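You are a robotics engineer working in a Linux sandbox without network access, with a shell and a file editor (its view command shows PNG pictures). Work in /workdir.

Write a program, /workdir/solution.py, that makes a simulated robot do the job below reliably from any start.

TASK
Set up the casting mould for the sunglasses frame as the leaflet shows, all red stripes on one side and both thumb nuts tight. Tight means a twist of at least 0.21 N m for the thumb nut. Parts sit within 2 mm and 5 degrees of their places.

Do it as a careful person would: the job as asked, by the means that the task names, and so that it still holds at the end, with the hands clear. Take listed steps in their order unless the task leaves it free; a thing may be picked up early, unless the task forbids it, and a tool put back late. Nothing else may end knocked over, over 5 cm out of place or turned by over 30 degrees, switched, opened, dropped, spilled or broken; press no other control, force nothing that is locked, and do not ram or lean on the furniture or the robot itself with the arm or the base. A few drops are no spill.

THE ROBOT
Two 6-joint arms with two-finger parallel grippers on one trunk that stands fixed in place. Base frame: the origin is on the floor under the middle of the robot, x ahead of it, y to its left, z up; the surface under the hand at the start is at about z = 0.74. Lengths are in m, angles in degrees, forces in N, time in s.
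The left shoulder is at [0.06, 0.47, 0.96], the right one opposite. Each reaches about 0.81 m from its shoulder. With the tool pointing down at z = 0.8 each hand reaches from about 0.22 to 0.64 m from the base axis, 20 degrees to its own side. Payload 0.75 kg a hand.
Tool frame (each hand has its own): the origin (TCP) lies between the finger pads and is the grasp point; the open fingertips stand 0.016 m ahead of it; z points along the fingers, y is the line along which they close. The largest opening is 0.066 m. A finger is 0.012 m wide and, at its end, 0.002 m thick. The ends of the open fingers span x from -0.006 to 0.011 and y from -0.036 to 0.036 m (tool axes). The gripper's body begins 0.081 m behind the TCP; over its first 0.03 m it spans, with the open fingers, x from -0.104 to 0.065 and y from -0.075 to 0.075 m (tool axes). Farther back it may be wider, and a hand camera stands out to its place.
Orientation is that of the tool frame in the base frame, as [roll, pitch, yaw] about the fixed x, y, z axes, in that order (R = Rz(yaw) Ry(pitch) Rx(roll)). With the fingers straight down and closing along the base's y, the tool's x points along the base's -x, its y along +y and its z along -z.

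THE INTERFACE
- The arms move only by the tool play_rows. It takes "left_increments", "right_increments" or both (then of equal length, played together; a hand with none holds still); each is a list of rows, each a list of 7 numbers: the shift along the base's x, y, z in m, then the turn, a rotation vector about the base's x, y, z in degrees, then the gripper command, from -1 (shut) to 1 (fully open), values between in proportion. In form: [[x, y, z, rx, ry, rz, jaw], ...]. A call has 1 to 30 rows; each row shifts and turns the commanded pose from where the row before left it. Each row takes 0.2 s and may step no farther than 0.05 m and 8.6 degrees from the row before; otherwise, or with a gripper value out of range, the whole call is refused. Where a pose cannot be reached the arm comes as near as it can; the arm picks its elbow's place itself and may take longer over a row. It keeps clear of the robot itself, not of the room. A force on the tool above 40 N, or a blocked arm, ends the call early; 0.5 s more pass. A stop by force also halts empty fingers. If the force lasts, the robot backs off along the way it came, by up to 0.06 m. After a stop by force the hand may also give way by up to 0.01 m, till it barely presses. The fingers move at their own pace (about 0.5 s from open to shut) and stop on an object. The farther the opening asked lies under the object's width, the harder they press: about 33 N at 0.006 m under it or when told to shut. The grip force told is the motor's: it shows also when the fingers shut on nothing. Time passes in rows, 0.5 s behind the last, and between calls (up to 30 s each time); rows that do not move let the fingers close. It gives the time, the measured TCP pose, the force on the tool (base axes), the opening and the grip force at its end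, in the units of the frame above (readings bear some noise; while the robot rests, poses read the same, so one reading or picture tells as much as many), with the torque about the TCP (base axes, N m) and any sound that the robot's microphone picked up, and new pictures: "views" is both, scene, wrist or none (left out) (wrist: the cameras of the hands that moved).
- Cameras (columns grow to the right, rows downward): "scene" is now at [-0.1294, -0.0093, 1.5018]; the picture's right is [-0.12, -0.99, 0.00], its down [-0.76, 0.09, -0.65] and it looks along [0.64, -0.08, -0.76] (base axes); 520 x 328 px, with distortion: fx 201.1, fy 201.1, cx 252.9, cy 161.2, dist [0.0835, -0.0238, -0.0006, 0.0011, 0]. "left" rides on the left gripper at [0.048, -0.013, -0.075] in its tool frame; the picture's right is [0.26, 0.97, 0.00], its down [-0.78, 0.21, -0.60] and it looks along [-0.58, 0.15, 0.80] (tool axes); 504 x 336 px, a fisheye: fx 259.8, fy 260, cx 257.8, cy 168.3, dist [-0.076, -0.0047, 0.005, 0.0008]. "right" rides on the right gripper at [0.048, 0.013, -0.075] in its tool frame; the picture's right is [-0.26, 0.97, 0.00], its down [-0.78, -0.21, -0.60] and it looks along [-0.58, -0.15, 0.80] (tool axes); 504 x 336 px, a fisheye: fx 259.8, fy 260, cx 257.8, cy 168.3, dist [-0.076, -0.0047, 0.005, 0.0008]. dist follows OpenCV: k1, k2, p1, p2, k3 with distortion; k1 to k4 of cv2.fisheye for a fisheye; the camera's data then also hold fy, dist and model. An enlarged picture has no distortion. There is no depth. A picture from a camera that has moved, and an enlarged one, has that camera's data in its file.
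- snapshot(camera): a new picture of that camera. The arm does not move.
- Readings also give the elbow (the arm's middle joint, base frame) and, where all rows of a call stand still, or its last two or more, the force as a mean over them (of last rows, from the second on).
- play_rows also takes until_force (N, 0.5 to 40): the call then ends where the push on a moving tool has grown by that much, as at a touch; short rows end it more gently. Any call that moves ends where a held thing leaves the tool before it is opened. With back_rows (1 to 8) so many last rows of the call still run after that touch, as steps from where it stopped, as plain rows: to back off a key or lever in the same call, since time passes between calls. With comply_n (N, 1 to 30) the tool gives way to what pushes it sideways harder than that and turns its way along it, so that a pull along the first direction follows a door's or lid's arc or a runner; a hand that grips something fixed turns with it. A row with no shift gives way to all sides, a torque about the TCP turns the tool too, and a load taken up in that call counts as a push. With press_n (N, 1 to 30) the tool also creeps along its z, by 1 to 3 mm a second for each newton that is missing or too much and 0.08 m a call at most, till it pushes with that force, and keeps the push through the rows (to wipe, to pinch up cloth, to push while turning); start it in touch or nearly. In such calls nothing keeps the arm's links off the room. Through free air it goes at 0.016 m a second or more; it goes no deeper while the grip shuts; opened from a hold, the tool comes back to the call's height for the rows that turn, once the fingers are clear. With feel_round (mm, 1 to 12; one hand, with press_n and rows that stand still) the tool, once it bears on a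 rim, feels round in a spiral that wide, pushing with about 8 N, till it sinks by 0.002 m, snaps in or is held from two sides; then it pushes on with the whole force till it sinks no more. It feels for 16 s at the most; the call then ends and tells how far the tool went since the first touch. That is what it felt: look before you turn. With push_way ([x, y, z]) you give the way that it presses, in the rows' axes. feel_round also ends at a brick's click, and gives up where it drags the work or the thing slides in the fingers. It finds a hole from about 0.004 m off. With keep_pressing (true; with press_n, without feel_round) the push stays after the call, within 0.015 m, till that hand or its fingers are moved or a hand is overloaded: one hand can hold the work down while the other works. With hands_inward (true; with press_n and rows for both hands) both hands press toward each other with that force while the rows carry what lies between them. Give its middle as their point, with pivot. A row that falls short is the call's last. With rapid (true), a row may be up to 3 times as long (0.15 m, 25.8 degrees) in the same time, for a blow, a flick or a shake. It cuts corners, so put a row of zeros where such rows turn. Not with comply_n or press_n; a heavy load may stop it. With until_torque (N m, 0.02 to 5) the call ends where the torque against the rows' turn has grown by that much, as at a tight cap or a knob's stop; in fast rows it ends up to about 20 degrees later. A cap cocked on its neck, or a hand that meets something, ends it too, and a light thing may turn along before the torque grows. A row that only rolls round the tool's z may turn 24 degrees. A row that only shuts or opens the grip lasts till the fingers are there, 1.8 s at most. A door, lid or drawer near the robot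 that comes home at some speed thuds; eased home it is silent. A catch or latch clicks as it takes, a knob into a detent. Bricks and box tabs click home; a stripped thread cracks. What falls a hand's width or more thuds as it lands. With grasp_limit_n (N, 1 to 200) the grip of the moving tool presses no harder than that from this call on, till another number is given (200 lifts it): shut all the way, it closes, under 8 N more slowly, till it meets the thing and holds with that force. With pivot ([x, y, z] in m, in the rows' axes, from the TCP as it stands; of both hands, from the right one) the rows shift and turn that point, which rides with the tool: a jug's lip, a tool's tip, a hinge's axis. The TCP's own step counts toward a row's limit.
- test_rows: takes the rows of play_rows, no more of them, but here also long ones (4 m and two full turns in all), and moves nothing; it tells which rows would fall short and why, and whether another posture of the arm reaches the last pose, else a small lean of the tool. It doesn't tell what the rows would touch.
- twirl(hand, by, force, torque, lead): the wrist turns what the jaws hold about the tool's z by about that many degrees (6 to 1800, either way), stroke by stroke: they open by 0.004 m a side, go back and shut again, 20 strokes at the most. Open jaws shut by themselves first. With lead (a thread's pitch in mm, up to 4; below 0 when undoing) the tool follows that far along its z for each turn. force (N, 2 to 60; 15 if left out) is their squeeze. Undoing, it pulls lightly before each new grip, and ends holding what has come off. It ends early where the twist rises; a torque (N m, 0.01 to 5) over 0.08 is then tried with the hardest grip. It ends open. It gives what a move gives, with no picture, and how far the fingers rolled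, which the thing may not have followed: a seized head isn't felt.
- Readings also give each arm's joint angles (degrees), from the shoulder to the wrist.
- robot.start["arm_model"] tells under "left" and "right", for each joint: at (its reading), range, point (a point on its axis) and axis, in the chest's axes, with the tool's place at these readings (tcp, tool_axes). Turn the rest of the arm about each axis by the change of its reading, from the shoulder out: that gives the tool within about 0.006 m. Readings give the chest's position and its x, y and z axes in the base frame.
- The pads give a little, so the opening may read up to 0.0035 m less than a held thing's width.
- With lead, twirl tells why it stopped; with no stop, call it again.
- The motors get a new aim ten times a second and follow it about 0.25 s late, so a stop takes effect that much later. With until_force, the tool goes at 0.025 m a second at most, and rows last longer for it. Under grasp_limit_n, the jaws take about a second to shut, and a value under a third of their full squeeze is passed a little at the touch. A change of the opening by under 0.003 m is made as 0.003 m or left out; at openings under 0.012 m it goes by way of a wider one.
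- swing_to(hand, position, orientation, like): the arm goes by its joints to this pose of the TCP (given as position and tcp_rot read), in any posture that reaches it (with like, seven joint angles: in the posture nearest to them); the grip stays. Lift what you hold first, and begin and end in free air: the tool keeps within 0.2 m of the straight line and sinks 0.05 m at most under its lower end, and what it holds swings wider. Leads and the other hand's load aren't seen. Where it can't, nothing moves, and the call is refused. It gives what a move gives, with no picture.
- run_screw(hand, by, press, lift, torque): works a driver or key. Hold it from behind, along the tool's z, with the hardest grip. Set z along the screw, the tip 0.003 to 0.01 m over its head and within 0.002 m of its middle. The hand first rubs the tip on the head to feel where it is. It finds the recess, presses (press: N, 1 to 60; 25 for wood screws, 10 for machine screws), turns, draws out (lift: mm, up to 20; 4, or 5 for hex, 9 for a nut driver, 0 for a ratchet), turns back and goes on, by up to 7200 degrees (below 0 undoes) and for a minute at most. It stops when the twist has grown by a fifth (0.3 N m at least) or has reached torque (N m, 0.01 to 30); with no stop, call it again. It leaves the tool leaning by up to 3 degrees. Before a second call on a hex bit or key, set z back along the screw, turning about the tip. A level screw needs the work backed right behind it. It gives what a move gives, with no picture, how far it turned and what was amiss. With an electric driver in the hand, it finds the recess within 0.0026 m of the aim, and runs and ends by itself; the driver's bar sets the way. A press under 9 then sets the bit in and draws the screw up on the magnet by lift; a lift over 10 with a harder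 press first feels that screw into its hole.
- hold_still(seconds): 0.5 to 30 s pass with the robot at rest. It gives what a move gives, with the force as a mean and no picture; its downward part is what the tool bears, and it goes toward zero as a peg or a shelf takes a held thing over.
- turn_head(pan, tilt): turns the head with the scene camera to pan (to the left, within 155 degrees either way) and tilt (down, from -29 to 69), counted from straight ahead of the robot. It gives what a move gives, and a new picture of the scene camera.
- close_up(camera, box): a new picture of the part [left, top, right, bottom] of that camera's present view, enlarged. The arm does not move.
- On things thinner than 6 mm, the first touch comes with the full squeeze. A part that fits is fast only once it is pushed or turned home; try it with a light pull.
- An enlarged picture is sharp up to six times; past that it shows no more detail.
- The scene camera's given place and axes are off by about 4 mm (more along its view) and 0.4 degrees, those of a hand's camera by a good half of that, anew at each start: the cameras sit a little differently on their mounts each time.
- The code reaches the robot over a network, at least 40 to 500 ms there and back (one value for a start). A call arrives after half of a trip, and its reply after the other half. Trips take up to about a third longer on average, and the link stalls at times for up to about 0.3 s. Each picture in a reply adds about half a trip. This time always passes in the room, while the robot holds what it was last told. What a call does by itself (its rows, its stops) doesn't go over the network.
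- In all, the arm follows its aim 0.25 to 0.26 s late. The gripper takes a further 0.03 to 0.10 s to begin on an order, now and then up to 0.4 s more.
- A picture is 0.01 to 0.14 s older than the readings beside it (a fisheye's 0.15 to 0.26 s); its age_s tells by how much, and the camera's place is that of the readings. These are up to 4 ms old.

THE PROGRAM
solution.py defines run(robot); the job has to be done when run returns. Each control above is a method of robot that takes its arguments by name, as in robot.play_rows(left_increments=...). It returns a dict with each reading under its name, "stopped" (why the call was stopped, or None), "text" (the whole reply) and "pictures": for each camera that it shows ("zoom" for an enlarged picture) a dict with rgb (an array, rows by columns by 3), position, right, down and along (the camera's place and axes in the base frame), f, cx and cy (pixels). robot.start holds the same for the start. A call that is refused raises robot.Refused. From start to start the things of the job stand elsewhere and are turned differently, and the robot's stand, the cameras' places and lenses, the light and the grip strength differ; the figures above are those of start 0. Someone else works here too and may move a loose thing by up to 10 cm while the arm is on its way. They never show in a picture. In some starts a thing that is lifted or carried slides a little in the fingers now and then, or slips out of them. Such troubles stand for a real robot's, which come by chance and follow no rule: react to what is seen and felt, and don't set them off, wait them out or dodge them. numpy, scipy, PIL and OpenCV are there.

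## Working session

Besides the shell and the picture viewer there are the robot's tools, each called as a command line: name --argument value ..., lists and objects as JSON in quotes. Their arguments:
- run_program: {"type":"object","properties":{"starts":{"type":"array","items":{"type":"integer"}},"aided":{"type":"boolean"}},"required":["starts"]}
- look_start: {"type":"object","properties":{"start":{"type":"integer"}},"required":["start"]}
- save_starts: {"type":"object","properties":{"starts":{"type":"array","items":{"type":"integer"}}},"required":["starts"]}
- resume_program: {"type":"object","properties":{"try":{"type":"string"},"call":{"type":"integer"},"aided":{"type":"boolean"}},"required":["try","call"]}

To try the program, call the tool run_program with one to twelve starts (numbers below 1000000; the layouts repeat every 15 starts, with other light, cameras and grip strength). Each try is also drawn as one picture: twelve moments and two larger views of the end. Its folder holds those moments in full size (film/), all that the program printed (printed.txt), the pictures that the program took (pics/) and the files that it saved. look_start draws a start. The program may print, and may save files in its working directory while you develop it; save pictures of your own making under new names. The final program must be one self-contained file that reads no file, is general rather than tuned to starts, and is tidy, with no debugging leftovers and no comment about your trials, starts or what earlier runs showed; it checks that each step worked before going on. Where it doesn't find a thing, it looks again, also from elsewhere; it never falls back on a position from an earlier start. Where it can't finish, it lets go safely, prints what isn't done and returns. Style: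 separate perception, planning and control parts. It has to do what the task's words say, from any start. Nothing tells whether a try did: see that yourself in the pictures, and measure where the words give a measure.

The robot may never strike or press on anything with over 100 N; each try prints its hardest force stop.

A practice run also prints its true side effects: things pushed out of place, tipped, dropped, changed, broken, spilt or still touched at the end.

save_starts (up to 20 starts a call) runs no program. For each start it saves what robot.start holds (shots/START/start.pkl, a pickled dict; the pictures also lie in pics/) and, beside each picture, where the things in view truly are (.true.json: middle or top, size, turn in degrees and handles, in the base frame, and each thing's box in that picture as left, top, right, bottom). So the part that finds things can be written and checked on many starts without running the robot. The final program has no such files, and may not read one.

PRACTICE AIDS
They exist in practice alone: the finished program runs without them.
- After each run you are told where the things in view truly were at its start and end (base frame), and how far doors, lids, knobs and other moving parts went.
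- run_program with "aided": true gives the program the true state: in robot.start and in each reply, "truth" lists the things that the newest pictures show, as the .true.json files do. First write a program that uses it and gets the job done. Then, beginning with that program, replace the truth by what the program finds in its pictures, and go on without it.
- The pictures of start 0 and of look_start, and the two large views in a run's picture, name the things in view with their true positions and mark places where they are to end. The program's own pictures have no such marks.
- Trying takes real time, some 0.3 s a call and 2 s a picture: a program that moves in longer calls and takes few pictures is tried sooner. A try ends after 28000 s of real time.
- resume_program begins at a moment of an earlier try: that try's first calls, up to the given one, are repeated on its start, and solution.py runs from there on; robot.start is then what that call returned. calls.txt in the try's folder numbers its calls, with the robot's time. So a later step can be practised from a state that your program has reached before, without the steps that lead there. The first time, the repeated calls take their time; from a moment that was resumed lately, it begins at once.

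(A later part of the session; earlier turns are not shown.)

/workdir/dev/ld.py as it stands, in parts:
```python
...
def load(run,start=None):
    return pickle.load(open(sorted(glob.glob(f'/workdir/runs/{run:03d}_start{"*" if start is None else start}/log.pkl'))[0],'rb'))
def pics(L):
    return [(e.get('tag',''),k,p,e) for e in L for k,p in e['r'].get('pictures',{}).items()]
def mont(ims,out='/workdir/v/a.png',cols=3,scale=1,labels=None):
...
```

```bash
mkdir -p /workdir/src; cd /workdir/src; cat > a_base.py <<'EOF'
"""Sets up the casting mould for the sunglasses frame, in the order of its leaflet.

The file has five parts: geometry and models, perception, planning, control and the job.
Poses are 4 x 4 matrices in the base frame, in metres. Shapes are drawn in millimetres.
"""
import itertools

import cv2
import numpy as np
from scipy import ndimage
from scipy.optimize import least_squares
from scipy.spatial import ConvexHull
from scipy.spatial.transform import Rotation

MM = 1e-3
DEG = np.pi / 180
TABLE = 0.74
UP = np.array([0.0, 0.0, 1.0])
SIDES = ("right", "left")


class Trouble(Exception):
    """A step did not work as planned."""


# ======================================================================================
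# Geometry and models
# ======================================================================================

def unit(v):
    return v / (np.linalg.norm(v, axis=-1, keepdims=True) + 1e-12)


def rot_x(a):
    c, s = np.cos(a), np.sin(a)
    return np.array([[1, 0, 0], [0, c, -s], [0, s, c]])


def rot_y(a):
    c, s = np.cos(a), np.sin(a)
    return np.array([[c, 0, s], [0, 1, 0], [-s, 0, c]])


def rot_z(a):
    c, s = np.cos(a), np.sin(a)
    return np.array([[c, -s, 0], [s, c, 0], [0, 0, 1]])


def rotation(vector):
    return cv2.Rodrigues(np.asarray(vector, float))[0]


def rotation_vector(matrix):
    return Rotation.from_matrix(matrix).as_rotvec()


def frame(axes=None, place=(0, 0, 0)):
    pose = np.eye(4)
    if axes is not None:
        pose[:3, :3] = axes
    pose[:3, 3] = place
    return pose


def flat_frame(x, y, z, yaw):
    return frame(rot_z(yaw), (x, y, z))


def inverse(pose):
    return frame(pose[:3, :3].T, -pose[:3, :3].T @ pose[:3, 3])


def apply(pose, points):
    return points @ pose[:3, :3].T + pose[:3, 3]


def shifted(pose, shift):
    return frame(pose[:3, :3], pose[:3, 3] + shift)


def raised(pose, height):
    return shifted(pose, UP * height)


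def from_twist(twist):
    return frame(rotation(twist[3:]), twist[:3])


def to_twist(pose):
    return np.r_[pose[:3, 3], rotation_vector(pose[:3, :3])]


def yaw_of(pose):
    return np.arctan2(pose[1, 0], pose[0, 0])


def wrapped(angle):
    return (angle + np.pi) % (2 * np.pi) - np.pi


def tool_axes(heading, lean, spin):
    """Fingers down, leaning their tips towards the heading, rolled about their own axis."""
    return rot_z(heading) @ rot_y(-lean) @ np.diag([-1.0, 1, -1]) @ rot_z(spin)


def camera_frame(picture):
    u, _, v = np.linalg.svd(np.stack([picture["right"], picture["down"], picture["along"]], 1))
    return frame(u @ v, picture["position"])


class ArmModel:
    """Kinematics of one arm, with the errors of its joint readings and of its camera mount."""

    UPPER, FORE, HAND = np.array([0.06, 0, 0.3]), 0.3, 0.2
    HAND_TO_TOOL = np.array([[0, 0, 1.0], [0, 1, 0], [-1, 0, 0]])
    LOW = np.array([-165, -95, 26, -165, 12, -166]) * DEG
    HIGH = np.array([165, 64, 168, 165, 119, 166]) * DEG

    def __init__(self, side, start):
        self.side = side
        self.shoulder = np.array([0.06, 0.47 if side == "left" else -0.47, 0.96])
        tool = frame(np.array(start["arm_model"][side]["tool_axes"]).T, start[side + "_position"])
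        tool[:3, :3] = rotation(rotation_vector(tool[:3, :3]))
        self.given_mount = inverse(tool) @ camera_frame(start["pictures"][side])
        self.errors = np.zeros(12)

    @property
    def mount(self):
        return self.given_mount @ from_twist(self.errors[6:])

    def chain(self, q):
        """A point on each joint's axis, the axes, and the tool's pose."""
        upper = rot_z(q[0]) @ rot_y(q[1])
        elbow = self.shoulder + upper @ self.UPPER
        fore = upper @ rot_y(q[2] - np.pi / 2) @ rot_x(q[3])
        wrist = elbow + self.FORE * fore[:, 0]
        hand = fore @ rot_y(q[4]) @ rot_x(q[5])
        points = np.array([self.shoulder, self.shoulder, elbow, wrist, wrist, wrist])
        axes = np.array([UP, upper[:, 1], upper[:, 1], fore[:, 0], fore[:, 1], hand[:, 0]])
        return points, axes, frame(hand @ self.HAND_TO_TOOL, wrist + self.HAND * hand[:, 0])

    def forward(self, q):
        return self.chain(q)[2]

    def backward(self, pose):
        """Joint angles for a pose; beyond its reach the arm is taken as stretched out."""
        wrist = pose[:3, 3] - self.HAND * pose[:3, 2] - self.shoulder
        upper, bend = np.linalg.norm(self.UPPER), np.arctan2(self.UPPER[0], self.UPPER[2])
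        span = min(np.linalg.norm(wrist), upper + self.FORE - 1e-9)
        at_shoulder = np.arccos((upper ** 2 + span ** 2 - self.FORE ** 2) / (2 * upper * span))
        at_elbow = np.arccos((upper ** 2 + self.FORE ** 2 - span ** 2) / (2 * upper * self.FORE))
        q0 = np.arctan2(wrist[1], wrist[0])
        q1 = np.pi / 2 - np.arctan2(wrist[2], np.hypot(wrist[0], wrist[1])) - at_shoulder - bend
        q2 = np.pi - at_elbow + bend
        m = (rot_z(q0) @ rot_y(q1 + q2 - np.pi / 2)).T @ pose[:3, :3] @ self.HAND_TO_TOOL.T
        return np.array([q0, q1, q2, np.arctan2(m[1, 0], -m[2, 0]),
                         np.arccos(np.clip(m[0, 0], -1, 1)), np.arctan2(m[0, 1], m[0, 2])])

    def true_pose(self, q):
        return self.forward(q + self.errors[:6])

    def joints_for(self, pose):
        """The readings at which the tool truly has this pose."""
        return self.backward(pose) - self.errors[:6]

    def reaches(self, pose):
        q = self.joints_for(pose)
        return bool(np.all((q > self.LOW) & (q < self.HIGH)))

    def joints_at(self, picture):
        return self.backward(camera_frame(picture) @ inverse(self.given_mount))
EOF
cat > b_solid.py <<'EOF'


def circle(radius, x=0, y=0, corners=32):
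    angles = (np.arange(corners) + 0.5) * 2 * np.pi / corners
    radius = radius * (1 + (np.pi / corners) ** 2 / 4)
    return np.c_[x + radius * np.cos(angles), y + radius * np.sin(angles)]


def rounded(outline, radius):
    """An anticlockwise convex outline with its corners rounded off."""
    core = grown(np.asarray(outline, float), -radius)
    way = np.roll(core, -1, 0) - core
    after = np.arctan2(-way[:, 0], way[:, 1])
    before = np.roll(after, 1)
    angles = before[:, None] + wrapped(after - before)[:, None] * np.linspace(0, 1, 5)
    return (core[:, None] + radius * np.dstack([np.cos(angles), np.sin(angles)])).reshape(-1, 2)


def box(length, width, radius=0, x=0, y=0):
    outline = np.array([[1, 1], [-1, 1], [-1, -1], [1, -1]]) * [length / 2, width / 2] + [x, y]
    return rounded(outline, radius) if radius else outline


def grown(outline, by):
    way = unit(np.roll(outline, -1, 0) - outline)
    after = np.c_[way[:, 1], -way[:, 0]]
    before = np.roll(after, 1, 0)
    return outline + by * (after + before) / (1 + (after * before).sum(1))[:, None]


class Solid:
    """A shape made of convex pieces, with sample points on its edges and on its faces."""

    def __init__(self, spacing):
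        self.spacing = spacing
        self.pieces, self.edge_sets = [], []

    def add_edges(self, a, b, face_a, face_b, ring):
        steps = np.linalg.norm(b - a, axis=1) / self.spacing
        counts = np.diff(np.round(np.r_[0, np.cumsum(steps)])) if ring else np.round(steps)
        counts = self.counts_for(counts.astype(int))
        edge = np.repeat(np.arange(len(a)), counts)
        rank = np.arange(len(edge)) - (np.cumsum(counts) - counts)[edge]
        points = a[edge] + (b - a)[edge] * ((rank + 0.5) / counts[edge])[:, None]
        self.edge_sets.append((points * MM, unit(b - a)[edge], face_a[edge], face_b[edge]))

    def counts_for(self, counts):
        return counts

    def loft(self, rings, hollow=False, stands=False):
        """A piece through outlines at rising heights, or the mouth of a hole."""
        a = np.array([np.c_[outline, np.full(len(outline), z)] for outline, z in rings])
        b = np.roll(a, -1, 1)
        walls = unit(np.cross((b - a)[:-1] + (b - a)[1:], a[1:] - a[:-1])) * (-1 if hollow else 1)
        top = np.tile(UP, (1, a.shape[1], 1))
        faces = np.concatenate([top if stands else -top, walls, top])
        for k in range(hollow, len(a)):
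            self.add_edges(a[k], b[k], faces[k], faces[k + 1], True)
        if not hollow:
            for k, wall in enumerate(walls):
                self.add_edges(a[k], a[k + 1], np.roll(wall, 1, 0), wall, False)
            self.pieces.append(a.reshape(-1, 3) * MM)
        return self

    def prism(self, outline, low, high, top=0, bottom=0):
        rings = [(grown(outline, -bottom), low)] if bottom else []
        rings += [(outline, low + bottom), (outline, high - top)]
        return self.loft(rings + ([(grown(outline, -top), high)] if top else []))

    def turned(self, profile, x=0, y=0, stands=False):
        return self.loft([(circle(radius, x, y), z) for radius, z in profile], stands=stands)

    def hole(self, outline, z, chamfer=0):
        rings = [(outline, z - chamfer - 1), (outline, z - chamfer)]
        return self.loft(rings + ([(grown(outline, chamfer), z)] if chamfer else []), hollow=True)

    def mark(self, points):
        """A painted outline on a flat face."""
        facing = np.tile(unit(np.cross(points[1] - points[0], points[2] - points[1])), (len(points), 1))
        self.add_edges(points, np.roll(points, -1, 0), facing, facing / 2, True)
        return self

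    def finish(self):
        self.points, self.ways, self.face_a, self.face_b = map(np.concatenate, zip(*self.edge_sets))
        self.sharp = (self.face_a * self.face_b).sum(1) < 0.87
        hulls = [ConvexHull(piece) for piece in self.pieces]
        self.planes = [np.unique(hull.equations.round(6), axis=0) for hull in hulls]
        self.corners = np.concatenate([piece[hull.vertices] for piece, hull in zip(self.pieces, hulls)])
        self.middle = (self.corners.min(0) + self.corners.max(0)) / 2
        self.radius = np.linalg.norm(self.corners - self.middle, axis=1).max()
        return self

    def seen_edges(self, eye):
        """Which edge points show from this place: the outline and the sharp edges."""
        view = eye - self.points
        a, b = (self.face_a * view).sum(1) > 0, (self.face_b * view).sum(1) > 0
        seen = np.flatnonzero((a ^ b) | (a & b & self.sharp))
        return seen[~self.hides(self.points[seen], eye)] if len(self.pieces) > 1 else seen

    def hides(self, points, eye, margin=-0.25 * MM):
        """Which of the points lie behind the shape, grown by the margin."""
        hidden = np.zeros(len(points), bool)
        rays = unit(points - eye)
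        offset = self.middle - eye
        near = np.flatnonzero(offset @ offset - (rays @ offset) ** 2 < (self.radius + 2 * abs(margin)) ** 2)
        for planes in self.planes if len(near) else ():
            at_point = points[near] @ planes[:, :3].T + planes[:, 3] - margin
            drop = at_point - (planes[:, :3] @ eye + planes[:, 3] - margin)
            crossing = at_point / np.where(np.abs(drop) < 1e-12, -1e-12, drop)
            enter = np.where(drop >= 1e-12, crossing, 0).max(1).clip(0)
            leave = np.where(drop < 1e-12, crossing, 1).min(1).clip(max=1)
            hidden[near] |= enter < leave
        return hidden

    def distance(self, points):
        """A lower bound of each point's distance from the shape, below zero inside it."""
        return np.min([(points @ planes[:, :3].T + planes[:, 3]).max(1) for planes in self.planes], 0)
EOF
cd ../dev; python3 -c "
from ld import *
L=load(7)
P=[(t,p['rgb'][::-1,::-1]) for t,k,p,e in pics(L) if k=='zoom' and t in('cav','cov')]
mont([p for t,p in P[1:4]+P[5:8]],cols=3,labels=[t for t,p in P[1:4]+P[5:8]])
"
```

```text
(no output)
```

View /workdir/v/a.png

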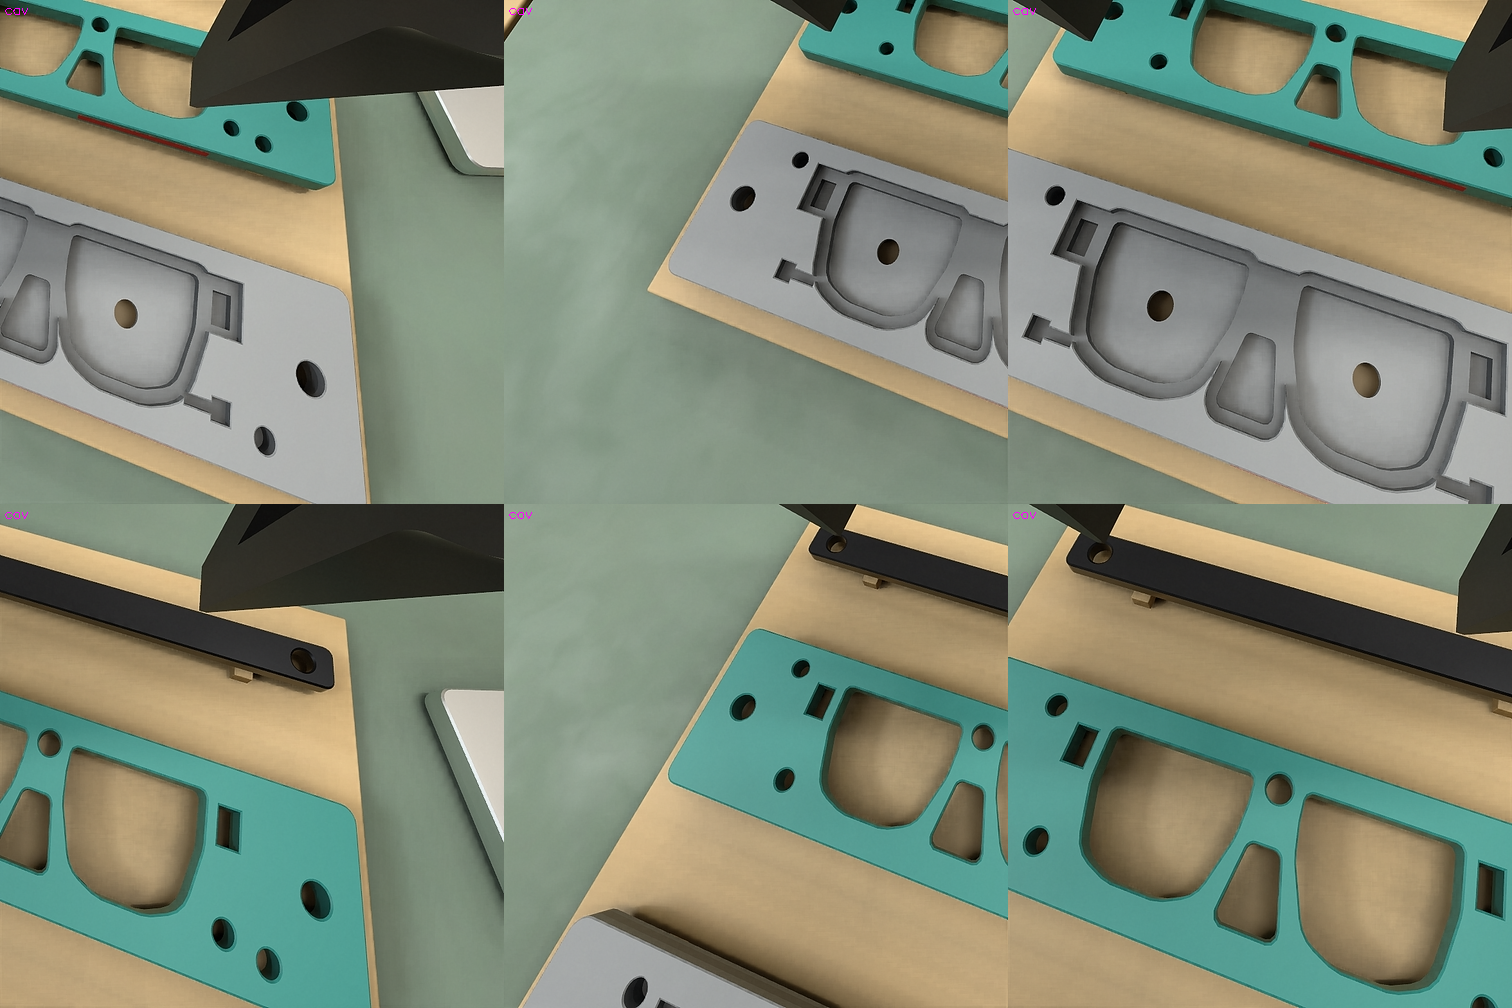

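```bash
cd /workdir/src; cat > d_vision.py <<'EOF'


# ======================================================================================
# Perception
# ======================================================================================

class Picture:
    """One picture with its lens, its camera's pose and whatever of the hand stands in it."""

    def __init__(self, data, pose, blockers=()):
        self.data, self.pose, self.blockers = data, pose, list(blockers)
        self.rgb = cv2.GaussianBlur(data["rgb"].astype(np.float32), (0, 0), 0.7)
        self.size = np.array(self.rgb.shape[1::-1])
        self.focal = np.array([data["f"], data.get("fy", data["f"])])
        self.centre = np.array([data["cx"], data["cy"]])

    @property
    def eye(self):
        return self.pose[:3, 3]

    def pixels(self, points):
        local = (points - self.eye) @ self.pose[:3, :3]
        xy, z = local[..., :2], local[..., 2:]
        k = self.data.get("dist")
        if self.data.get("model") == "fisheye":
            r = np.linalg.norm(xy, axis=-1, keepdims=True) + 1e-12
            angle = np.minimum(np.arctan2(r, z), 1.5)
            xy = xy / r * angle * np.polyval([k[3], k[2], k[1], k[0], 1], angle ** 2)
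        else:
            xy = xy / np.maximum(z, 1e-4)
            if k is not None:
                r2 = np.minimum((xy ** 2).sum(-1, keepdims=True), 3.0)
                xy = (xy * (np.polyval([k[4], k[1], k[0], 1], r2) + 2 * (xy @ [k[3], k[2]])[..., None])
                      + r2 * [k[3], k[2]])
        return self.centre + self.focal * xy

    def inside(self, pixels, border=3):
        return ((pixels > border) & (pixels < self.size - 1 - border)).all(-1)

    def blocked(self, points, others=()):
        """Which points are hidden by the hand or by other bodies."""
        hidden = np.zeros(len(points), bool)
        for bodies, margin in ((self.blockers, 1.2 * MM), (others, -0.25 * MM)):
            for solid, pose in bodies:
                back = inverse(pose)
                hidden |= solid.hides(apply(back, points), apply(back, self.eye), margin)
        return hidden

    def sample(self, image, pixels):
        flat = pixels.reshape(-1, 2).astype(np.float32)
        padded = np.resize(flat, (len(flat) // 1024 + 1, 1024, 2))
        values = cv2.remap(image, padded, None, cv2.INTER_LINEAR, borderMode=cv2.BORDER_REPLICATE)
        return values.reshape(-1, *image.shape[2:])[:len(flat)].reshape(pixels.shape[:-1] + image.shape[2:])

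    def edge_points(self, bodies, others=(), apart=0.0):
        """The bodies' edge points that show, with their pixels and their normals in the picture."""
        points, ways = [], []
        for k, (solid, pose) in enumerate(bodies):
            eye = apply(inverse(pose), self.eye)
            seen = solid.seen_edges(eye)
            pitch = solid.spacing * MM * self.focal[0] / np.linalg.norm(eye - solid.middle)
            seen = seen[::max(1, int(apart / pitch))]
            world = apply(pose, solid.points[seen])
            keep = np.flatnonzero(self.inside(self.pixels(world)))
            keep = keep[~self.blocked(world[keep], [*bodies[:k], *bodies[k + 1:], *others])]
            points.append(world[keep])
            ways.append(solid.ways[seen[keep]] @ pose[:3, :3].T)
        points = np.concatenate(points)
        pixels = self.pixels(points)
        along = unit(self.pixels(points + 1e-4 * np.concatenate(ways)) - pixels)
        return points, pixels, along[:, ::-1] * [-1, 1]

    def steps_across(self, pixels, normals, reach):
        """The steps in colour along each normal: how far off each one lies and how strong it is."""
        ticks = np.arange(-reach - 2, reach + 3)
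        lines = pixels[:, None] + ticks[:, None] * normals[:, None]
        aside = normals[:, None, ::-1] * [-1, 1]
        profile = self.sample(self.rgb, np.stack([lines - aside, lines, lines + aside])).mean(0)
        slope = np.linalg.norm(profile[:, 2:] - profile[:, :-2], axis=-1) / 2
        before, at, after = slope[:, :-2], slope[:, 1:-1], slope[:, 2:]
        peak = (at >= before) & (at > after) & (at > 1.5)
        offsets = ticks[2:-2] + 0.5 * (before - after) / np.minimum(before - 2 * at + after, -1e-6)
        return offsets * peak, np.minimum(at, 12) * peak


class Match:
    """How a body lies on the edges in pictures: the motion that brought it there and how well it fits."""

    def __init__(self, motion, information, support, count):
        self.motion, self.information, self.support, self.count = motion, information, support, count


def align(pictures, bodies, anchor, spread, reaches, others=()):
    """The rigid motion of the bodies that lays their edges on those in the pictures.

    `spread` is how far they may be off, along and about the axes of `anchor`.
    `reaches` are the distances in pixels within which edges are sought, round by round.
    """
    prior = np.diag(1 / np.square(spread))
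    local = np.eye(4)
    for reach in reaches:
        now = anchor @ local
        moved = [(solid, now @ inverse(anchor) @ pose) for solid, pose in bodies]
        rows = []
        for picture in pictures:
            points, pixels, normals = picture.edge_points(moved, others, apart=max(3, reach / 2))
            if len(points):
                probes = picture.pixels(points[:, None] + 1e-5 * now[:3, :3].T) - pixels[:, None]
                slide = (probes * normals[:, None]).sum(-1) / 1e-5
                turn = np.cross(apply(inverse(now), points), slide)
                rows.append((np.c_[slide, turn], *picture.steps_across(pixels, normals, reach)))
        if not rows:
            return Match(np.eye(4), np.zeros((6, 6)), 0.0, 0)
        jacobian, offsets, strengths = map(np.concatenate, zip(*rows))
        step = np.zeros(6)
        for sigma in np.geomspace(reach / 1.5, max(reach / 6, 0.7), 7):
            weights = strengths * np.exp(-0.5 * ((offsets - (jacobian @ step)[:, None]) / sigma) ** 2)
            total = weights.sum(1)
            targets, trust = (weights * offsets).sum(1) / (total + 1e-9), total / (total + 2)
            weighted = jacobian.T * trust / (4 * sigma ** 2)
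            information = weighted @ jacobian
            step = np.linalg.solve(information + prior, weighted @ targets - prior @ to_twist(local))
        local = local @ from_twist(step)
    return Match(anchor @ local @ inverse(anchor), information, trust.mean(), len(trust))


class Sighting:
    """Where a fixed body was seen to lie in a camera's frame, and how sure that is."""

    def __init__(self, camera, joints, target, picture, anchor, match):
        self.camera, self.joints, self.target = camera, joints, target
        self.anchor = inverse(target.pose) @ anchor
        self.seen = inverse(picture.pose) @ match.motion @ anchor
        loose = np.diag([1 / 0.05 ** 2] * 3 + [1 / 0.3 ** 2] * 3)
        scatter = np.diag([(0.2 * MM) ** 2] * 3 + [(0.08 * DEG) ** 2] * 3)
        self.whiten = np.linalg.inv(np.linalg.cholesky(np.linalg.inv(match.information + loose) + scatter))


class Calibration:
    """Finds the errors of the joint readings and camera mounts, and the places of the fixed bodies."""

    ARM_SPREAD = np.r_[np.array([1.2, 1.2, 1.2, 3, 3, 3]) * DEG, [3 * MM] * 3, [0.25 * DEG] * 3]
    HEAD_SPREAD = np.r_[[6 * MM] * 3, [0.5 * DEG] * 3]

    def __init__(self, models):
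        self.models = models
        self.head_errors = np.zeros(6)
        self.sightings = []

    def camera_pose(self, camera, joints):
        """The true pose of a hand's camera at these joint readings, or of the head's at this given pose."""
        if camera == "scene":
            return joints @ from_twist(self.head_errors)
        return self.models[camera].true_pose(joints) @ self.models[camera].mount

    def misfit(self, sighting):
        expected = inverse(self.camera_pose(sighting.camera, sighting.joints)) @ sighting.target.pose
        return sighting.whiten @ to_twist(inverse(sighting.seen) @ expected @ sighting.anchor)

    def solve(self):
        targets = list(dict.fromkeys(sighting.target for sighting in self.sightings))
        spread = np.r_[self.ARM_SPREAD, self.ARM_SPREAD, self.HEAD_SPREAD]
        state = np.r_[self.models["right"].errors, self.models["left"].errors, self.head_errors,
                      [v for target in targets for v in (*target.pose[:2, 3], yaw_of(target.pose))]]
        columns = {"right": range(12), "left": range(12, 24), "scene": range(24, 30)}

        def adopt(x):
            self.models["right"].errors, self.models["left"].errors = x[:12], x[12:24]
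            self.head_errors = x[24:30]
            for target, (px, py, yaw) in zip(targets, x[30:].reshape(-1, 3)):
                target.pose = flat_frame(px, py, target.pose[2, 3], yaw)

        jacobians = np.zeros((len(self.sightings), 6, len(state)))
        for turn in range(6):
            adopt(state)
            misfits = np.array([self.misfit(sighting) for sighting in self.sightings])
            for column in range(len(state)) if turn in (0, 3) else ():
                adopt(state + 1e-6 * (np.arange(len(state)) == column))
                for k, sighting in enumerate(self.sightings):
                    if column in columns[sighting.camera] or (column - 30) // 3 == targets.index(sighting.target):
                        jacobians[k, :, column] = (self.misfit(sighting) - misfits[k]) / 1e-6
            trust = 1 / np.sqrt(1 + (misfits ** 2).sum(1) / 12) ** (0.5 if turn < 2 else 1)
            rows = np.vstack([np.concatenate(jacobians * trust[:, None, None]), np.eye(30, len(state)) / spread[:, None]])
            wanted = -np.r_[(misfits * trust[:, None]).ravel(), state[:30] / spread]
            state = state + np.linalg.lstsq(rows, wanted, rcond=None)[0]
        adopt(state)
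EOF
cat > c_parts.py <<'EOF'


def bolster_shape():
    solid = Solid(1.5).prism(box(248, 90, 6), 0, 14, top=1)
    for side in (-1, 1):
        solid.turned([(3.9, 14), (3.9, 69), (3, 70)], 97 * side, stands=True)
        solid.hole(circle(4.2, 34.5 * side), 14, 0.8)
    return solid.mark(np.c_[box(60, 6, 0, 30, -38), np.full(4, 14)]).finish()


def board_shape():
    return Solid(3).prism(box(250, 250), 0, 12).finish()


def finger_shape():
    return Solid(2).loft([(box(44, 22, 0, 3, 11), -81), (box(54, 22, 0, 4, 11), -52), (box(12, 2, 0, 0, 1), 16)]).finish()


class Thing:
    def __init__(self, solid, pose):
        self.solid, self.pose = solid, pose

    @property
    def body(self):
        return self.solid, self.pose
EOF
cat > /workdir/build.py <<'EOF'
import glob,sys
src=''.join(open(f).read() for f in sorted(glob.glob('/workdir/src/[a-z]_*.py')))
open('/workdir/dev/lib.py','w').write(src)
if len(sys.argv)>1:
    open('/workdir/solution.py','w').write(src+('' if sys.argv[1]=='final' else '\n\n'+open(sys.argv[1]).read()))
EOF
cd /workdir; python3 build.py; cd dev; cat > t1.py <<'EOF'
from lib import *
from ld import load,pics,mont
import time,sys
np.set_printoptions(precision=2,suppress=True,linewidth=200)
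FING=finger_shape()
def hand_bodies(tool,w): return [(FING,tool@frame(np.diag([1,s,1]),(0,s*w/2,0))) for s in(1,-1)]
def calib(st,bx=(.479,-.045)):
    L=load(8,st);start=L[0]['r'];M={h:ArmModel(h,start) for h in SIDES};C=Calibration(M)
    B=Thing(bolster_shape(),flat_frame(*bx,.74,-90*DEG));BD=Thing(board_shape(),flat_frame(bx[0]-.03,bx[1]-.28,.74,-90*DEG))
    n={h:0 for h in SIDES}
    for t,h,c,e in pics(L):
        if t!='cal': continue
        t0=time.time()
        q=M[h].joints_at(c);P=Picture(c,C.camera_pose(h,q),hand_bodies(M[h].true_pose(q),.066))
        best=None
        for v in ([np.zeros(3)]+list(.05*np.r_[np.eye(3),-np.eye(3)]) if n[h]<3 else [np.zeros(3)]):
            D=P.pose@frame(rotation(v))@inverse(P.pose)
            m=align([P],[(s,D@p) for s,p in(B.body,BD.body)],P.pose,[.012]*3+[3*DEG]*3,(20,12,8,5,3) if n[h]<3 else (10,6,3))
            m.motion=m.motion@D
            if best is None or m.support>best.support: best=m
        P.pose=inverse(best.motion)@P.pose;out=[]
        for T_ in(B,BD):
            a=raised(T_.pose,.014);m=align([P],[T_.body],a,[.005]*3+[1*DEG]*3,(3,2),[x.body for x in(B,BD) if x is not T_])
            if m.count>40 and m.support>.45:
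                s=Sighting(h,q,T_,P,a,m);C.sightings.append(s);out.append((m.count,round(m.support,2),round(np.linalg.norm(C.misfit(s)),1)))
        n[h]+=1;C.solve()
        if __name__=='__main__': print(h,'%.2f'%best.support,to_twist(best.motion)[3:]/DEG,out,'%.1fs'%(time.time()-t0))
    return L,M,C,B,BD
if __name__=='__main__':
  for st in(2,4):
    L,M,C,B,BD=calib(st)
    for h in SIDES: print(h,M[h].errors[:6]/DEG,M[h].errors[6:9]/MM,M[h].errors[9:]/DEG)
    print(B.pose[:3,3]/MM,yaw_of(B.pose)/DEG,BD.pose[:3,3]/MM,yaw_of(BD.pose)/DEG)
    print(np.array([np.linalg.norm(C.misfit(s)) for s in C.sightings]))
EOF
python3 t1.py | cut -c1-170 | sed 's/np.float64//g'
```

```text
right 0.74 [ 1.87  1.71 -4.58] [(748, (0.76), (70.9)), (101, (0.6), (54.5))] 0.2s
right 0.72 [-1.52 -0.03 -0.43] [(821, (0.74), (28.3)), (241, (0.69), (27.5))] 0.2s
right 0.81 [ 0.2   0.11 -0.07] [(1013, (0.82), (10.1))] 0.2s
right 0.80 [-0.27  0.12 -0.15] [(210, (0.78), (6.8)), (207, (0.82), (6.8))] 0.1s
right 0.79 [ 0.07  0.26 -0.05] [(373, (0.81), (3.1)), (178, (0.78), (3.9))] 0.1s
right 0.77 [-0.3  -0.59 -0.05] [(772, (0.8), (7.4)), (254, (0.69), (4.8))] 0.1s
right 0.78 [-0.01  0.26  0.01] [(121, (0.78), (0.9)), (193, (0.78), (2.2))] 0.1s
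right 0.80 [ 0.36 -0.62 -0.07] [(1098, (0.8), (5.7))] 0.1s
right 0.79 [0.34 0.1  0.06] [(615, (0.81), (5.0)), (157, (0.75), (2.8))] 0.1s
right 0.70 [ 0.11 -0.   -0.03] [(210, (0.67), (1.9)), (168, (0.75), (4.3))] 0.1s
right 0.77 [ 0.19 -0.2  -0.19] [(622, (0.76), (3.0)), (61, (0.82), (1.7))] 0.1s
right 0.77 [-0.04  0.23  0.05] [(95, (0.79), (1.0)), (162, (0.76), (1.3))] 0.1s
right 0.82 [0.02 0.07 0.1 ] [(177, (0.83), (1.6))] 0.1s
right 0.69 [-0.01  0.18  0.1 ] [(978, (0.73), (1.9)), (180, (0.56), (1.4))] 0.1s
right 0.78 [ 0.14 -0.2   0.04] [(731, (0.81), (2.8)), (106, (0.62), (2.0))] 0.1s
right 0.81 [0.05 0.11 0.06] [(56, (0.72), (0.8)), (170, (0.84), (1.1))] 0.1s
right 0.77 [-0.07 -0.01 -0.13] [(229, (0.78), (2.0)), (148, (0.77), (2.4))] 0.1s
right 0.82 [0.22 0.   0.02] [(679, (0.83), (2.1))] 0.1s
right 0.79 [-0.14  0.03 -0.06] [(56, (0.73), (0.8)), (183, (0.81), (1.5))] 0.1s
right 0.77 [-0.02 -0.49 -0.07] [(987, (0.78), (4.7)), (81, (0.63), (1.6))] 0.2s
right 0.66 [-0.26 -0.35 -0.22] [(642, (0.68), (3.7)), (147, (0.57), (0.8))] 0.2s
right 0.76 [-0.11 -0.19 -0.21] [(374, (0.77), (3.6)), (144, (0.75), (1.2))] 0.2s
right 0.73 [-0.12 -0.19 -0.06] [(251, (0.72), (3.0)), (214, (0.75), (1.2))] 0.2s
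right 0.81 [-0.18  0.15 -0.06] [(835, (0.82), (1.2)), (121, (0.71), (2.3))] 0.2s
right 0.76 [0.06 0.13 0.04] [(430, (0.76), (1.6)), (283, (0.75), (1.7))] 0.2s
right 0.75 [ 0.09 -0.18 -0.02] [(1037, (0.75), (3.3)), (127, (0.72), (0.6))] 0.2s
left 0.81 [ 1.17 -1.03 -0.96] [(785, (0.75), (40.4)), (153, (0.73), (35.6))] 0.4s
left 0.73 [-0.06  0.2   0.02] [(802, (0.74), (4.8)), (153, (0.78), (3.2))] 0.4s
left 0.72 [-0.03 -0.59 -0.03] [(248, (0.71), (4.3))] 0.3s
left 0.76 [-0.14 -0.18  0.1 ] [(676, (0.78), (5.3)), (218, (0.69), (5.7))] 0.2s
left 0.78 [-0.01 -0.21 -0.11] [(1301, (0.78), (5.4)), (228, (0.82), (3.5))] 0.2s
left 0.71 [ 0.07  0.08 -0.01] [(1071, (0.7), (2.4)), (148, (0.77), (1.3))] 0.3s
left 0.73 [ 0.18 -0.11 -0.05] [(624, (0.74), (3.8)), (148, (0.7), (1.0))] 0.2s
left 0.74 [-0.26 -0.19 -0.07] [(1035, (0.76), (2.3)), (135, (0.6), (0.7))] 0.3s
left 0.72 [ 0.07  0.11 -0.04] [(983, (0.72), (3.6)), (204, (0.74), (1.2))] 0.3s
left 0.72 [ 0.18 -0.3   0.1 ] [(986, (0.72), (2.9)), (96, (0.77), (1.0))] 0.3s
left 0.75 [0.07 0.1  0.04] [(1083, (0.75), (2.4)), (145, (0.77), (1.2))] 0.3s
left 0.73 [ 0.09  0.01 -0.04] [(721, (0.74), (1.7)), (220, (0.75), (2.0))] 0.3s
left 0.71 [-0.39 -0.28 -0.16] [(888, (0.71), (3.0)), (88, (0.77), (3.2))] 0.3s
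left 0.75 [ 0.22 -0.03  0.18] [(1343, (0.78), (3.0)), (207, (0.57), (0.9))] 0.3s
left 0.78 [-0.06 -0.27  0.05] [(702, (0.81), (3.2)), (176, (0.71), (3.7))] 0.3s
left 0.68 [-0.01 -0.01 -0.01] [(1203, (0.7), (2.4)), (237, (0.78), (9.5))] 0.3s
right [ 0.82  0.2  -0.18 -1.73 -0.75 -3.37] [ 1.58 -1.46  3.46] [ 0.06 -0.03 -0.07]
left [ 0.41  0.   -0.28 -1.11  0.38 -1.31] [ 1.9  -1.03 -1.5 ] [-0.26  0.11  0.05]
[480.19 -43.9  740.  ] -89.81622907170348 [ 451.12 -323.74  740.  ] -89.78938089721464
[3.22 1.59 2.75 2.34 1.65 0.64 0.97 2.49 1.54 7.33 4.7  0.57 1.48 4.34 4.32 2.09 2.1  4.08 2.   1.31 1.11 1.18 0.99 2.02 1.42 2.81 2.24 0.61 0.82 1.56 2.03 1.8  0.52 1.34
 1.11 2.6  1.09 1.17 2.38 1.51 1.54 2.98 0.5  2.49 0.9  2.87 3.   2.74 1.62 1.12 5.47 1.78 1.88 0.88 3.17 0.85 2.27 0.75 2.43 1.21 2.67 1.   1.9  0.88 1.6  1.52 2.93 3.2 
 9.46]
right 0.75 [-1.49  0.89  1.41] [(648, (0.77), (53.3)), (115, (0.72), (23.2))] 0.2s
right 0.77 [2.7  0.5  0.73] [(503, (0.81), (45.5)), (221, (0.75), (39.8))] 0.2s
right 0.80 [ 0.17 -0.3  -0.06] [(810, (0.8), (10.5))] 0.2s
right 0.81 [-0.33  0.27 -0.05] [(107, (0.77), (2.8)), (200, (0.83), (3.3))] 0.1s
right 0.80 [0.2  0.28 0.11] [(419, (0.82), (3.7)), (155, (0.81), (4.1))] 0.1s
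right 0.77 [-0.17 -0.18 -0.01] [(908, (0.8), (4.5)), (245, (0.7), (3.3))] 0.1s
right 0.79 [-0.26  0.07 -0.07] [(74, (0.73), (1.9)), (185, (0.81), (1.7))] 0.1s
right 0.80 [ 0.42 -0.37  0.  ] [(1086, (0.8), (3.7))] 0.1s
right 0.76 [0.36 0.05 0.22] [(461, (0.75), (5.4)), (157, (0.81), (4.8))] 0.1s
right 0.72 [0.1  0.16 0.08] [(120, (0.57), (1.0)), (163, (0.83), (1.8))] 0.1s
right 0.76 [ 0.45 -0.12 -0.04] [(1245, (0.76), (5.4)), (53, (0.7), (0.7))] 0.1s
right 0.78 [-0.12  0.   -0.04] [(154, (0.78), (2.0))] 0.1s
right 0.85 [-0.09  0.15  0.02] [(162, (0.85), (2.1))] 0.1s
right 0.71 [-0.08  0.28 -0.02] [(943, (0.74), (3.5)), (189, (0.58), (3.4))] 0.1s
right 0.76 [-0.14  0.15 -0.01] [(573, (0.82), (1.2)), (129, (0.6), (2.9))] 0.1s
right 0.80 [0.12 0.24 0.15] [(84, (0.72), (2.2)), (157, (0.85), (1.8))] 0.1s
right 0.72 [0.1  0.26 0.03] [(188, (0.65), (1.5)), (153, (0.8), (1.4))] 0.1s
right 0.83 [ 0.32 -0.16  0.08] [(590, (0.83), (2.0))] 0.1s
right 0.84 [-0.06  0.1  -0.04] [(165, (0.84), (1.3))] 0.1s
right 0.77 [ 0.32 -0.51  0.06] [(880, (0.77), (3.9)), (85, (0.76), (1.7))] 0.2s
right 0.69 [ 0.13 -1.08  0.  ] [(572, (0.69), (5.4)), (151, (0.68), (1.9))] 0.2s
right 0.74 [-0.15 -0.3  -0.24] [(306, (0.74), (3.5)), (143, (0.78), (1.5))] 0.2s
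right 0.76 [-0.09 -0.06  0.03] [(265, (0.74), (2.9)), (216, (0.79), (1.5))] 0.2s
right 0.80 [-0.39  0.24 -0.17] [(758, (0.81), (1.9)), (147, (0.75), (3.1))] 0.2s
right 0.77 [0.11 0.21 0.15] [(396, (0.77), (2.7)), (277, (0.77), (2.2))] 0.2s
right 0.73 [ 0.1  -0.12 -0.02] [(787, (0.73), (6.0)), (125, (0.77), (1.1))] 0.2s
left 0.81 [ 1.77 -0.43  0.5 ] [(698, (0.77), (61.6)), (152, (0.77), (45.6))] 0.4s
left 0.75 [-0.02  0.06 -0.14] [(830, (0.76), (3.8)), (156, (0.77), (3.2))] 0.4s
left 0.69 [-0.04 -0.51 -0.21] [(245, (0.69), (2.5))] 0.3s
left 0.77 [ 0.03 -0.07  0.12] [(1313, (0.77), (10.4)), (203, (0.72), (7.5))] 0.2s
left 0.78 [-0.06 -0.32 -0.11] [(1270, (0.78), (5.3)), (235, (0.81), (2.0))] 0.2s
left 0.73 [-0.03 -0.01 -0.04] [(1027, (0.72), (4.2)), (132, (0.79), (0.7))] 0.2s
left 0.74 [ 0.04 -0.09  0.04] [(624, (0.76), (3.7)), (151, (0.73), (1.6))] 0.2s
left 0.75 [-0.14 -0.12 -0.05] [(982, (0.76), (2.1)), (110, (0.7), (0.6))] 0.3s
left 0.72 [-0.01 -0.01 -0.09] [(936, (0.74), (3.2)), (208, (0.71), (0.7))] 0.2s
left 0.74 [ 0.08 -0.07  0.19] [(981, (0.74), (4.2)), (108, (0.71), (2.7))] 0.2s
left 0.76 [ 0.    0.04 -0.02] [(1073, (0.76), (2.0)), (132, (0.81), (1.1))] 0.2s
left 0.74 [ 0.05 -0.05  0.  ] [(713, (0.75), (2.3)), (230, (0.75), (1.5))] 0.2s
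left 0.71 [-0.06 -0.03 -0.08] [(902, (0.71), (2.5)), (80, (0.71), (1.6))] 0.3s
left 0.76 [0.16 0.02 0.11] [(1306, (0.78), (2.7)), (177, (0.61), (0.8))] 0.3s
left 0.79 [-0.2  -0.24 -0.06] [(702, (0.81), (3.8)), (180, (0.71), (1.6))] 0.3s
left 0.70 [0.   0.07 0.01] [(1175, (0.69), (1.7)), (222, (0.81), (7.4))] 0.3s
right [ 0.66  0.3  -0.09 -2.41 -0.62  4.23] [-0.24  3.54  2.59] [-0.07  0.05  0.07]
left [ 0.29 -0.24  0.3  -1.48 -1.23  0.18] [1.66 0.96 0.19] [-0.05  0.07  0.04]
[480.45 -46.65 740.  ] -90.06204117469171 [ 450.12 -326.38  740.  ] -90.03782784710795
[3.23 0.32 2.22 2.85 3.08 0.67 0.87 3.86 1.59 4.06 3.67 1.87 1.16 3.67 3.15 2.43 0.73 1.92 4.69 0.77 1.52 1.85 3.58 3.5  1.19 2.95 1.68 1.68 1.52 1.26 2.03 1.13 3.55 0.85
 0.93 1.85 3.01 2.62 2.05 5.79 0.92 2.17 0.91 2.36 2.94 3.08 1.7  1.22 4.92 1.52 3.15 0.9  2.5  0.91 2.04 0.74 2.24 0.94 3.46 1.84 1.46 0.93 1.88 1.46 2.35 1.61 2.19 0.81
```

```bash
cd /workdir
mkdir -p exp; cd src; cat > g_control.py <<'EOF'


# ======================================================================================
# Control
# ======================================================================================

class Hand:
    """Moves one arm to true poses, making up for the play and friction of its joints."""

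    PLAY = np.array([0.15, 0.9, 0.45, 0.25, 0.2, 0.3]) * DEG

    def __init__(self, robot, model):
        self.robot, self.model, self.side = robot, model, model.side
        self.jaw = OPEN
        self.lag = np.zeros(6)
        self.read(robot.start)
        self.command = model.forward(self.q)

    @property
    def pose(self):
        return self.model.true_pose(self.q)

    def read(self, reply):
        axes = Rotation.from_euler("xyz", reply[self.side + "_tcp_rot"], degrees=True).as_matrix()
        self.q = self.model.backward(frame(axes, reply[self.side + "_position"]))
        self.width = reply[self.side + "_width"]
        self.force = np.array(reply[self.side + "_contact_force"])
        self.torque = np.array(reply[self.side + "_ft_torque"])

    def play(self, commands, rest=0, **options):
        """Runs through commanded poses, a row each, and tells why it was stopped, if it was."""
        rows, jaw = [], 2 * self.jaw / OPEN - 1
        for command in commands:
            shift = command[:3, 3] - self.command[:3, 3]
            turn = rotation_vector(command[:3, :3] @ self.command[:3, :3].T) / DEG
            parts = int(max(np.linalg.norm(shift) / 0.049, np.linalg.norm(turn) / 8.5)) + 1
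            rows += [[*(shift / parts), *(turn / parts), jaw]] * parts
            self.command = command
        rows += [[0.0] * 6 + [jaw]] * rest
        for first in range(0, len(rows), 30):
            reply = self.robot.play_rows(**{self.side + "_increments": rows[first:first + 30]}, **options)
            self.read(reply)
            if reply["stopped"]:
                self.command = self.model.forward(self.q)
                self.lag = np.zeros(6)
                return reply["stopped"]
        return None

    def follow(self, path, rest=0, learn=True):
        """Runs through joint angles, aiming each joint ahead by its play."""
        start = last = self.q
        lead = np.clip((self.model.backward(self.command) - self.q - self.lag) / self.PLAY, -1, 1)
        commands = []
        for q in path:
            lead = np.clip(lead + (q - last) / (0.03 * DEG), -1, 1)
            commands.append(self.model.forward(q + self.lag + self.PLAY * lead))
            last = q
        stopped = self.play(commands, rest)
        if learn and not stopped:
            behind = self.model.backward(self.command) - self.q
            moved = (np.abs(lead) == 1) & ((self.q - start) * lead > 0.1 * DEG)
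            self.lag = np.where(moved, behind - self.PLAY * lead, np.clip(self.lag, behind - self.PLAY, behind + self.PLAY))
        return stopped

    def sweep(self, goal, rest=0):
        """Goes by the joints to these joint angles."""
        ends = [self.model.forward(q)[:3, 3] for q in (self.q, goal)]
        count = int(max(np.abs(goal - self.q).max() / (7 * DEG), np.linalg.norm(ends[1] - ends[0]) / 0.035)) + 2
        shares = np.linspace(0, 1, count + 1)[1:]
        shares = (shares + (1 - np.cos(np.pi * shares)) / 2) / 2
        return self.follow([self.q + (goal - self.q) * share for share in shares], rest)

    def glide(self, goal, step=8 * MM, rest=0, learn=True):
        """Goes on a straight line to a true pose."""
        return self.follow([self.model.joints_for(pose) for pose in between(self.pose, goal, step)], rest, learn)

    def error(self, goal, point=(0, 0, 0)):
        """How far a point that rides with the tool is from where it should be, and how far the tool is turned."""
        point = np.array(point, float)
        return apply(self.pose, point) - apply(goal, point), rotation_vector(self.pose[:3, :3] @ goal[:3, :3].T)

    def settle(self, goal, point=(0, 0, 0), aside=0.4 * MM, height=1.2 * MM, turn=0.5 * DEG, tries=6):
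        for _ in range(tries):
            shift, twist = self.error(goal, point)
            if np.linalg.norm(shift[:2]) < aside and abs(shift[2]) < height and np.linalg.norm(twist) < turn:
                return True
            self.glide(goal, rest=1)
        return False

    def set_jaw(self, width, **options):
        self.jaw = float(np.clip(width, 0, OPEN))
        return self.play([], rest=1, **options)


def between(start, goal, step):
    """Poses on the straight way from one to the other, the first left out."""
    shift, turn = goal[:3, 3] - start[:3, 3], rotation_vector(goal[:3, :3] @ start[:3, :3].T)
    count = int(max(np.linalg.norm(shift), 0.1 * np.linalg.norm(turn)) / step) + 1
    return [frame(rotation(turn * share) @ start[:3, :3], start[:3, 3] + shift * share)
            for share in np.linspace(0, 1, count + 1)[1:]]
EOF
sed -i 's/^SIDES = ("right", "left")/SIDES = ("right", "left")\nOPEN = 0.066/' a_base.py
cat > ../dev/rec.py <<'EOF'
import pickle,time,traceback,numpy as np
class Rec:
    """records every call of the robot"""
    def __init__(s,robot):
        s._r=robot;s.start=robot.start;s.Refused=robot.Refused;s.log=[dict(name='start',tag='',r=robot.start)];s.tag='';s.t0=time.time();s.notes=open('notes.txt','w',buffering=1);s.extra={};s.now=robot.start.get('time',0)
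    def note(s,*a): print('[%d|%.0f|%.0f]'%(len(s.log)-1,s.now,time.time()-s.t0),*a,file=s.notes)
    def mark(s,**kw): s.log[-1].update(kw)
    def __getattr__(s,name):
        def f(**kw):
            r=getattr(s._r,name)(**kw);s.now=r.get('time',s.now)
            s.log.append(dict(name=name,tag=s.tag,kw=kw,r=r,wall=time.time()-s.t0))
            if r.get('stopped'): s.note('STOPPED',name,r['stopped'])
            return r
        return f
    def save(s):
        s.log[0].update(s.extra);pickle.dump(s.log,open('log.pkl','wb'))
def guarded(robot,body):
    np.set_printoptions(precision=2,suppress=True,linewidth=200)
    r=Rec(robot)
    try: body(r)
    except BaseException: r.note(traceback.format_exc())
    finally: r.note('end');r.save()
EOF
cd ../dev; python3 -c "
from ld import *
L=load(7)
print(L[0]['r']['truth'][0]); print([t['name'] for t in L[0]['r']['truth']])
import json
print(json.load(open('../shots/0/pics/'+sorted(__import__('os').listdir('../shots/0/pics'))[-1])) if 0 else __import__('os').listdir('../shots/0/pics'))
"; cat ../runs/007_start0/solution.py 2>/dev/null | head -40; ls ../runs/007_start0
```

```text
import sys; sys.path.insert(0,'/workdir/dev')
from h import *
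def run(robot):
    s=H(robot)
    try: body(s)
    finally: s.save()
def look(s,h,P,R,dist,zooms,tag,ray=None):
    p=aim(s,h,P,R,dist,ray)
    if ik(p,R,h) is None: print('unreach',tag); return
    s.go(h,p,R,still=3,tag=tag)
    pic=s.snap(h,tag)['pictures'][h]
    for Q,hw in zooms: zoom_at(s,h,pic,Q,hw,tag)
def body(s):
    s.go('left',[.30,.35,1.05],DOWN)
    s.go('right',[.40,-.35,1.0],DOWN)
    ray=[-.1,0,1]
    # plates
    for name,c,z in(('cav',(.435,.284),.773),('cov',(.529,.258),.771),('bar',(.606,.237),.767)):
        ex=np.array([np.cos(np.radians(-105)),np.sin(np.radians(-105)),0]);C=np.array([*c,z])
        look(s,'left',C,tool(-15,0),.2,[(C,170),(C+.06*ex,90),(C-.06*ex,90),(C,90)],name,ray=[0,0,1])
    s.go('left',[.30,.35,1.05],DOWN)
    B=np.array([.529,-.045,.752])
    for k,(hd,tl,d) in enumerate([(0,20,.2),(40,25,.17),(20,35,.16)]):
        look(s,'right',B,tool(hd,tl),d,[(B,170),(B+[0,.1,.03],70),(B+[0,-.1,.03],70),(B+[0,-.035,0],42)],'bol%d'%k,ray=[-.25,0,1])
    parts={'yel':(.407,-.251,.763),'hin':(.367,-.288,.751),'gp':(.366,-.247,.751),'nut':(.45,-.344,.759),'ris':(.45,-.459,.762),'cp':(.543,-.456,.754),'blu':(.607,-.424,.763),'fun':(.587,-.325,.767),'nose':(.569,-.207,.763),'was':(.521,-.233,.761)}
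    for k,P in parts.items():
        look(s,'right',P,tool(0,0),.16,[(P,70)],k+'_top',ray=[-.1,0,1])
        look(s,'right',P,tool(0,25),.17,[(P,70)],k+'_side',ray=[-.6,-.1,.8])
    s.go('right',[.40,-.2,1.0],DOWN)
calls.txt
film
film.png
log.pkl
pics
printed.txt
solution.pyTraceback (most recent call last):
  File "<string>", line 4, in <module>
    print(L[0]['r']['truth'][0]); print([t['name'] for t in L[0]['r']['truth']])
          ~~~~~~~~~^^^^^^^^^
KeyError: 'truth'
```

```bash
cd /workdir; df -h . | tail -1; du -sh runs; sed -n 8,60p runs/008_start4/solution.py; python3 -c "
import pickle;s=pickle.load(open('shots/3/start.pkl','rb'));print(s.keys())"; ls shots/3 shots/3/pics; head -c 700 shots/3/pics/*scene.true.json
```

```text
/dev/vda        252G  1.7G   80G   3% /
311M	runs
    rng=np.random.default_rng(1)
    s.go('left',[.30,.35,1.05],DOWN)
    s.go('right',[.40,-.35,1.05],DOWN)
    for h,other,sg in(('right','left',1),('left','right',-1)):
        n=0
        while n<(26 if h=='right' else 16):
            P=np.array([.479,-.045,.752])+[rng.uniform(-.03,.03),rng.uniform(-.3,.05) if h=='right' else rng.uniform(-.02,.15),0]
            hd=np.degrees(np.arctan2(P[1]-SH[h][1],P[0]-.06))
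            R=tool(hd+rng.uniform(-40,40),rng.uniform(-15,35),rng.uniform(-70,70))
            p=aim(s,h,P,R,rng.uniform(.17,.26),[-.3,0,1])
            q=ik(p,R,h)
            if q is None or p[2]<.85 or q[2]<.6 or (p-.1*R[:,2]+.065*R[:,0])[2]<.87 or p[0]>.58: continue
            n+=1
            s.go(h,p,R,still=3,tag='cal')
            pic=s.snap(h,'cal')['pictures'][h]
        s.go(h,[.30,-sg*.35,1.05],DOWN)
    # fingers in their own camera
    s.go('right',[.33,-.1,.9],tool(0,0));s.go('left',[.33,.3,1.0],tool(0,0))
    for j in(1,.5,0,-.5,-1):
        s.go('right',jaw=j,still=5);pic=s.snap('right','jaw')['pictures']['right'];s.zoom('right',[150,60,354,196],'jaw')
    s.go('right',jaw=1)
    # right gripper seen by the left camera
    s.go('left',[.36,.13,.95],tool(-90,45),still=3)
    for sp in(0,90,-90,170):
        s.go('right',[.36,-.12,.86],tool(0,0,sp),still=3)
        pic=s.snap('left','grip')['pictures']['left']
        zoom_at(s,'left',pic,[.36,-.12,.95],190,'grip');zoom_at(s,'left',pic,[.36,-.12,.88],90,'grip')
dict_keys(['stopped', 'text', 'time', 'left_position', 'left_tcp_rot', 'left_contact_force', 'left_ft_torque', 'left_width', 'left_grasp_force', 'left_joint angles', 'left_elbow', 'right_position', 'right_tcp_rot', 'right_contact_force', 'right_ft_torque', 'right_width', 'right_grasp_force', 'right_joint angles', 'right_elbow', 'chest position', 'chest axes', 'head pan, tilt', 'pictures', 'arm_model'])
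shots/3:
pics
start.pkl

shots/3/pics:
000_left.json
000_left.png
000_left.true.json
000_right.json
000_right.png
000_right.true.json
000_scene.json
000_scene.png
000_scene.true.json
{"time_s": 0.0, "things": [{"name": "cavity plate", "centre": [0.506, 0.233, 0.766], "size": [0.224, 0.06, 0.014], "yaw": -91.0, "tilt": 0, "foot_top_z": [0.759, 0.773], "box": [145, 225, 206, 245]}, {"name": "cover plate", "centre": [0.603, 0.232, 0.765], "size": [0.224, 0.06, 0.012], "yaw": -91.0, "tilt": 0, "foot_top_z": [0.759, 0.771]}, {"name": "clamp bar", "centre": [0.683, 0.231, 0.763], "size": [0.22, 0.018, 0.008], "yaw": -91.0, "tilt": 0, "foot_top_z": [0.759, 0.767], "box": [158, 201, 190, 207]}, {"name": "blue lens core", "centre": [0.474, -0.376, 0.763], "size": [0.05, 0.038, 0.022], "yaw": 35.0, "tilt": 0, "foot_top_z": [0.752, 0.774], "box": [317, 221, 331, 234]}, {"name": "ye
```

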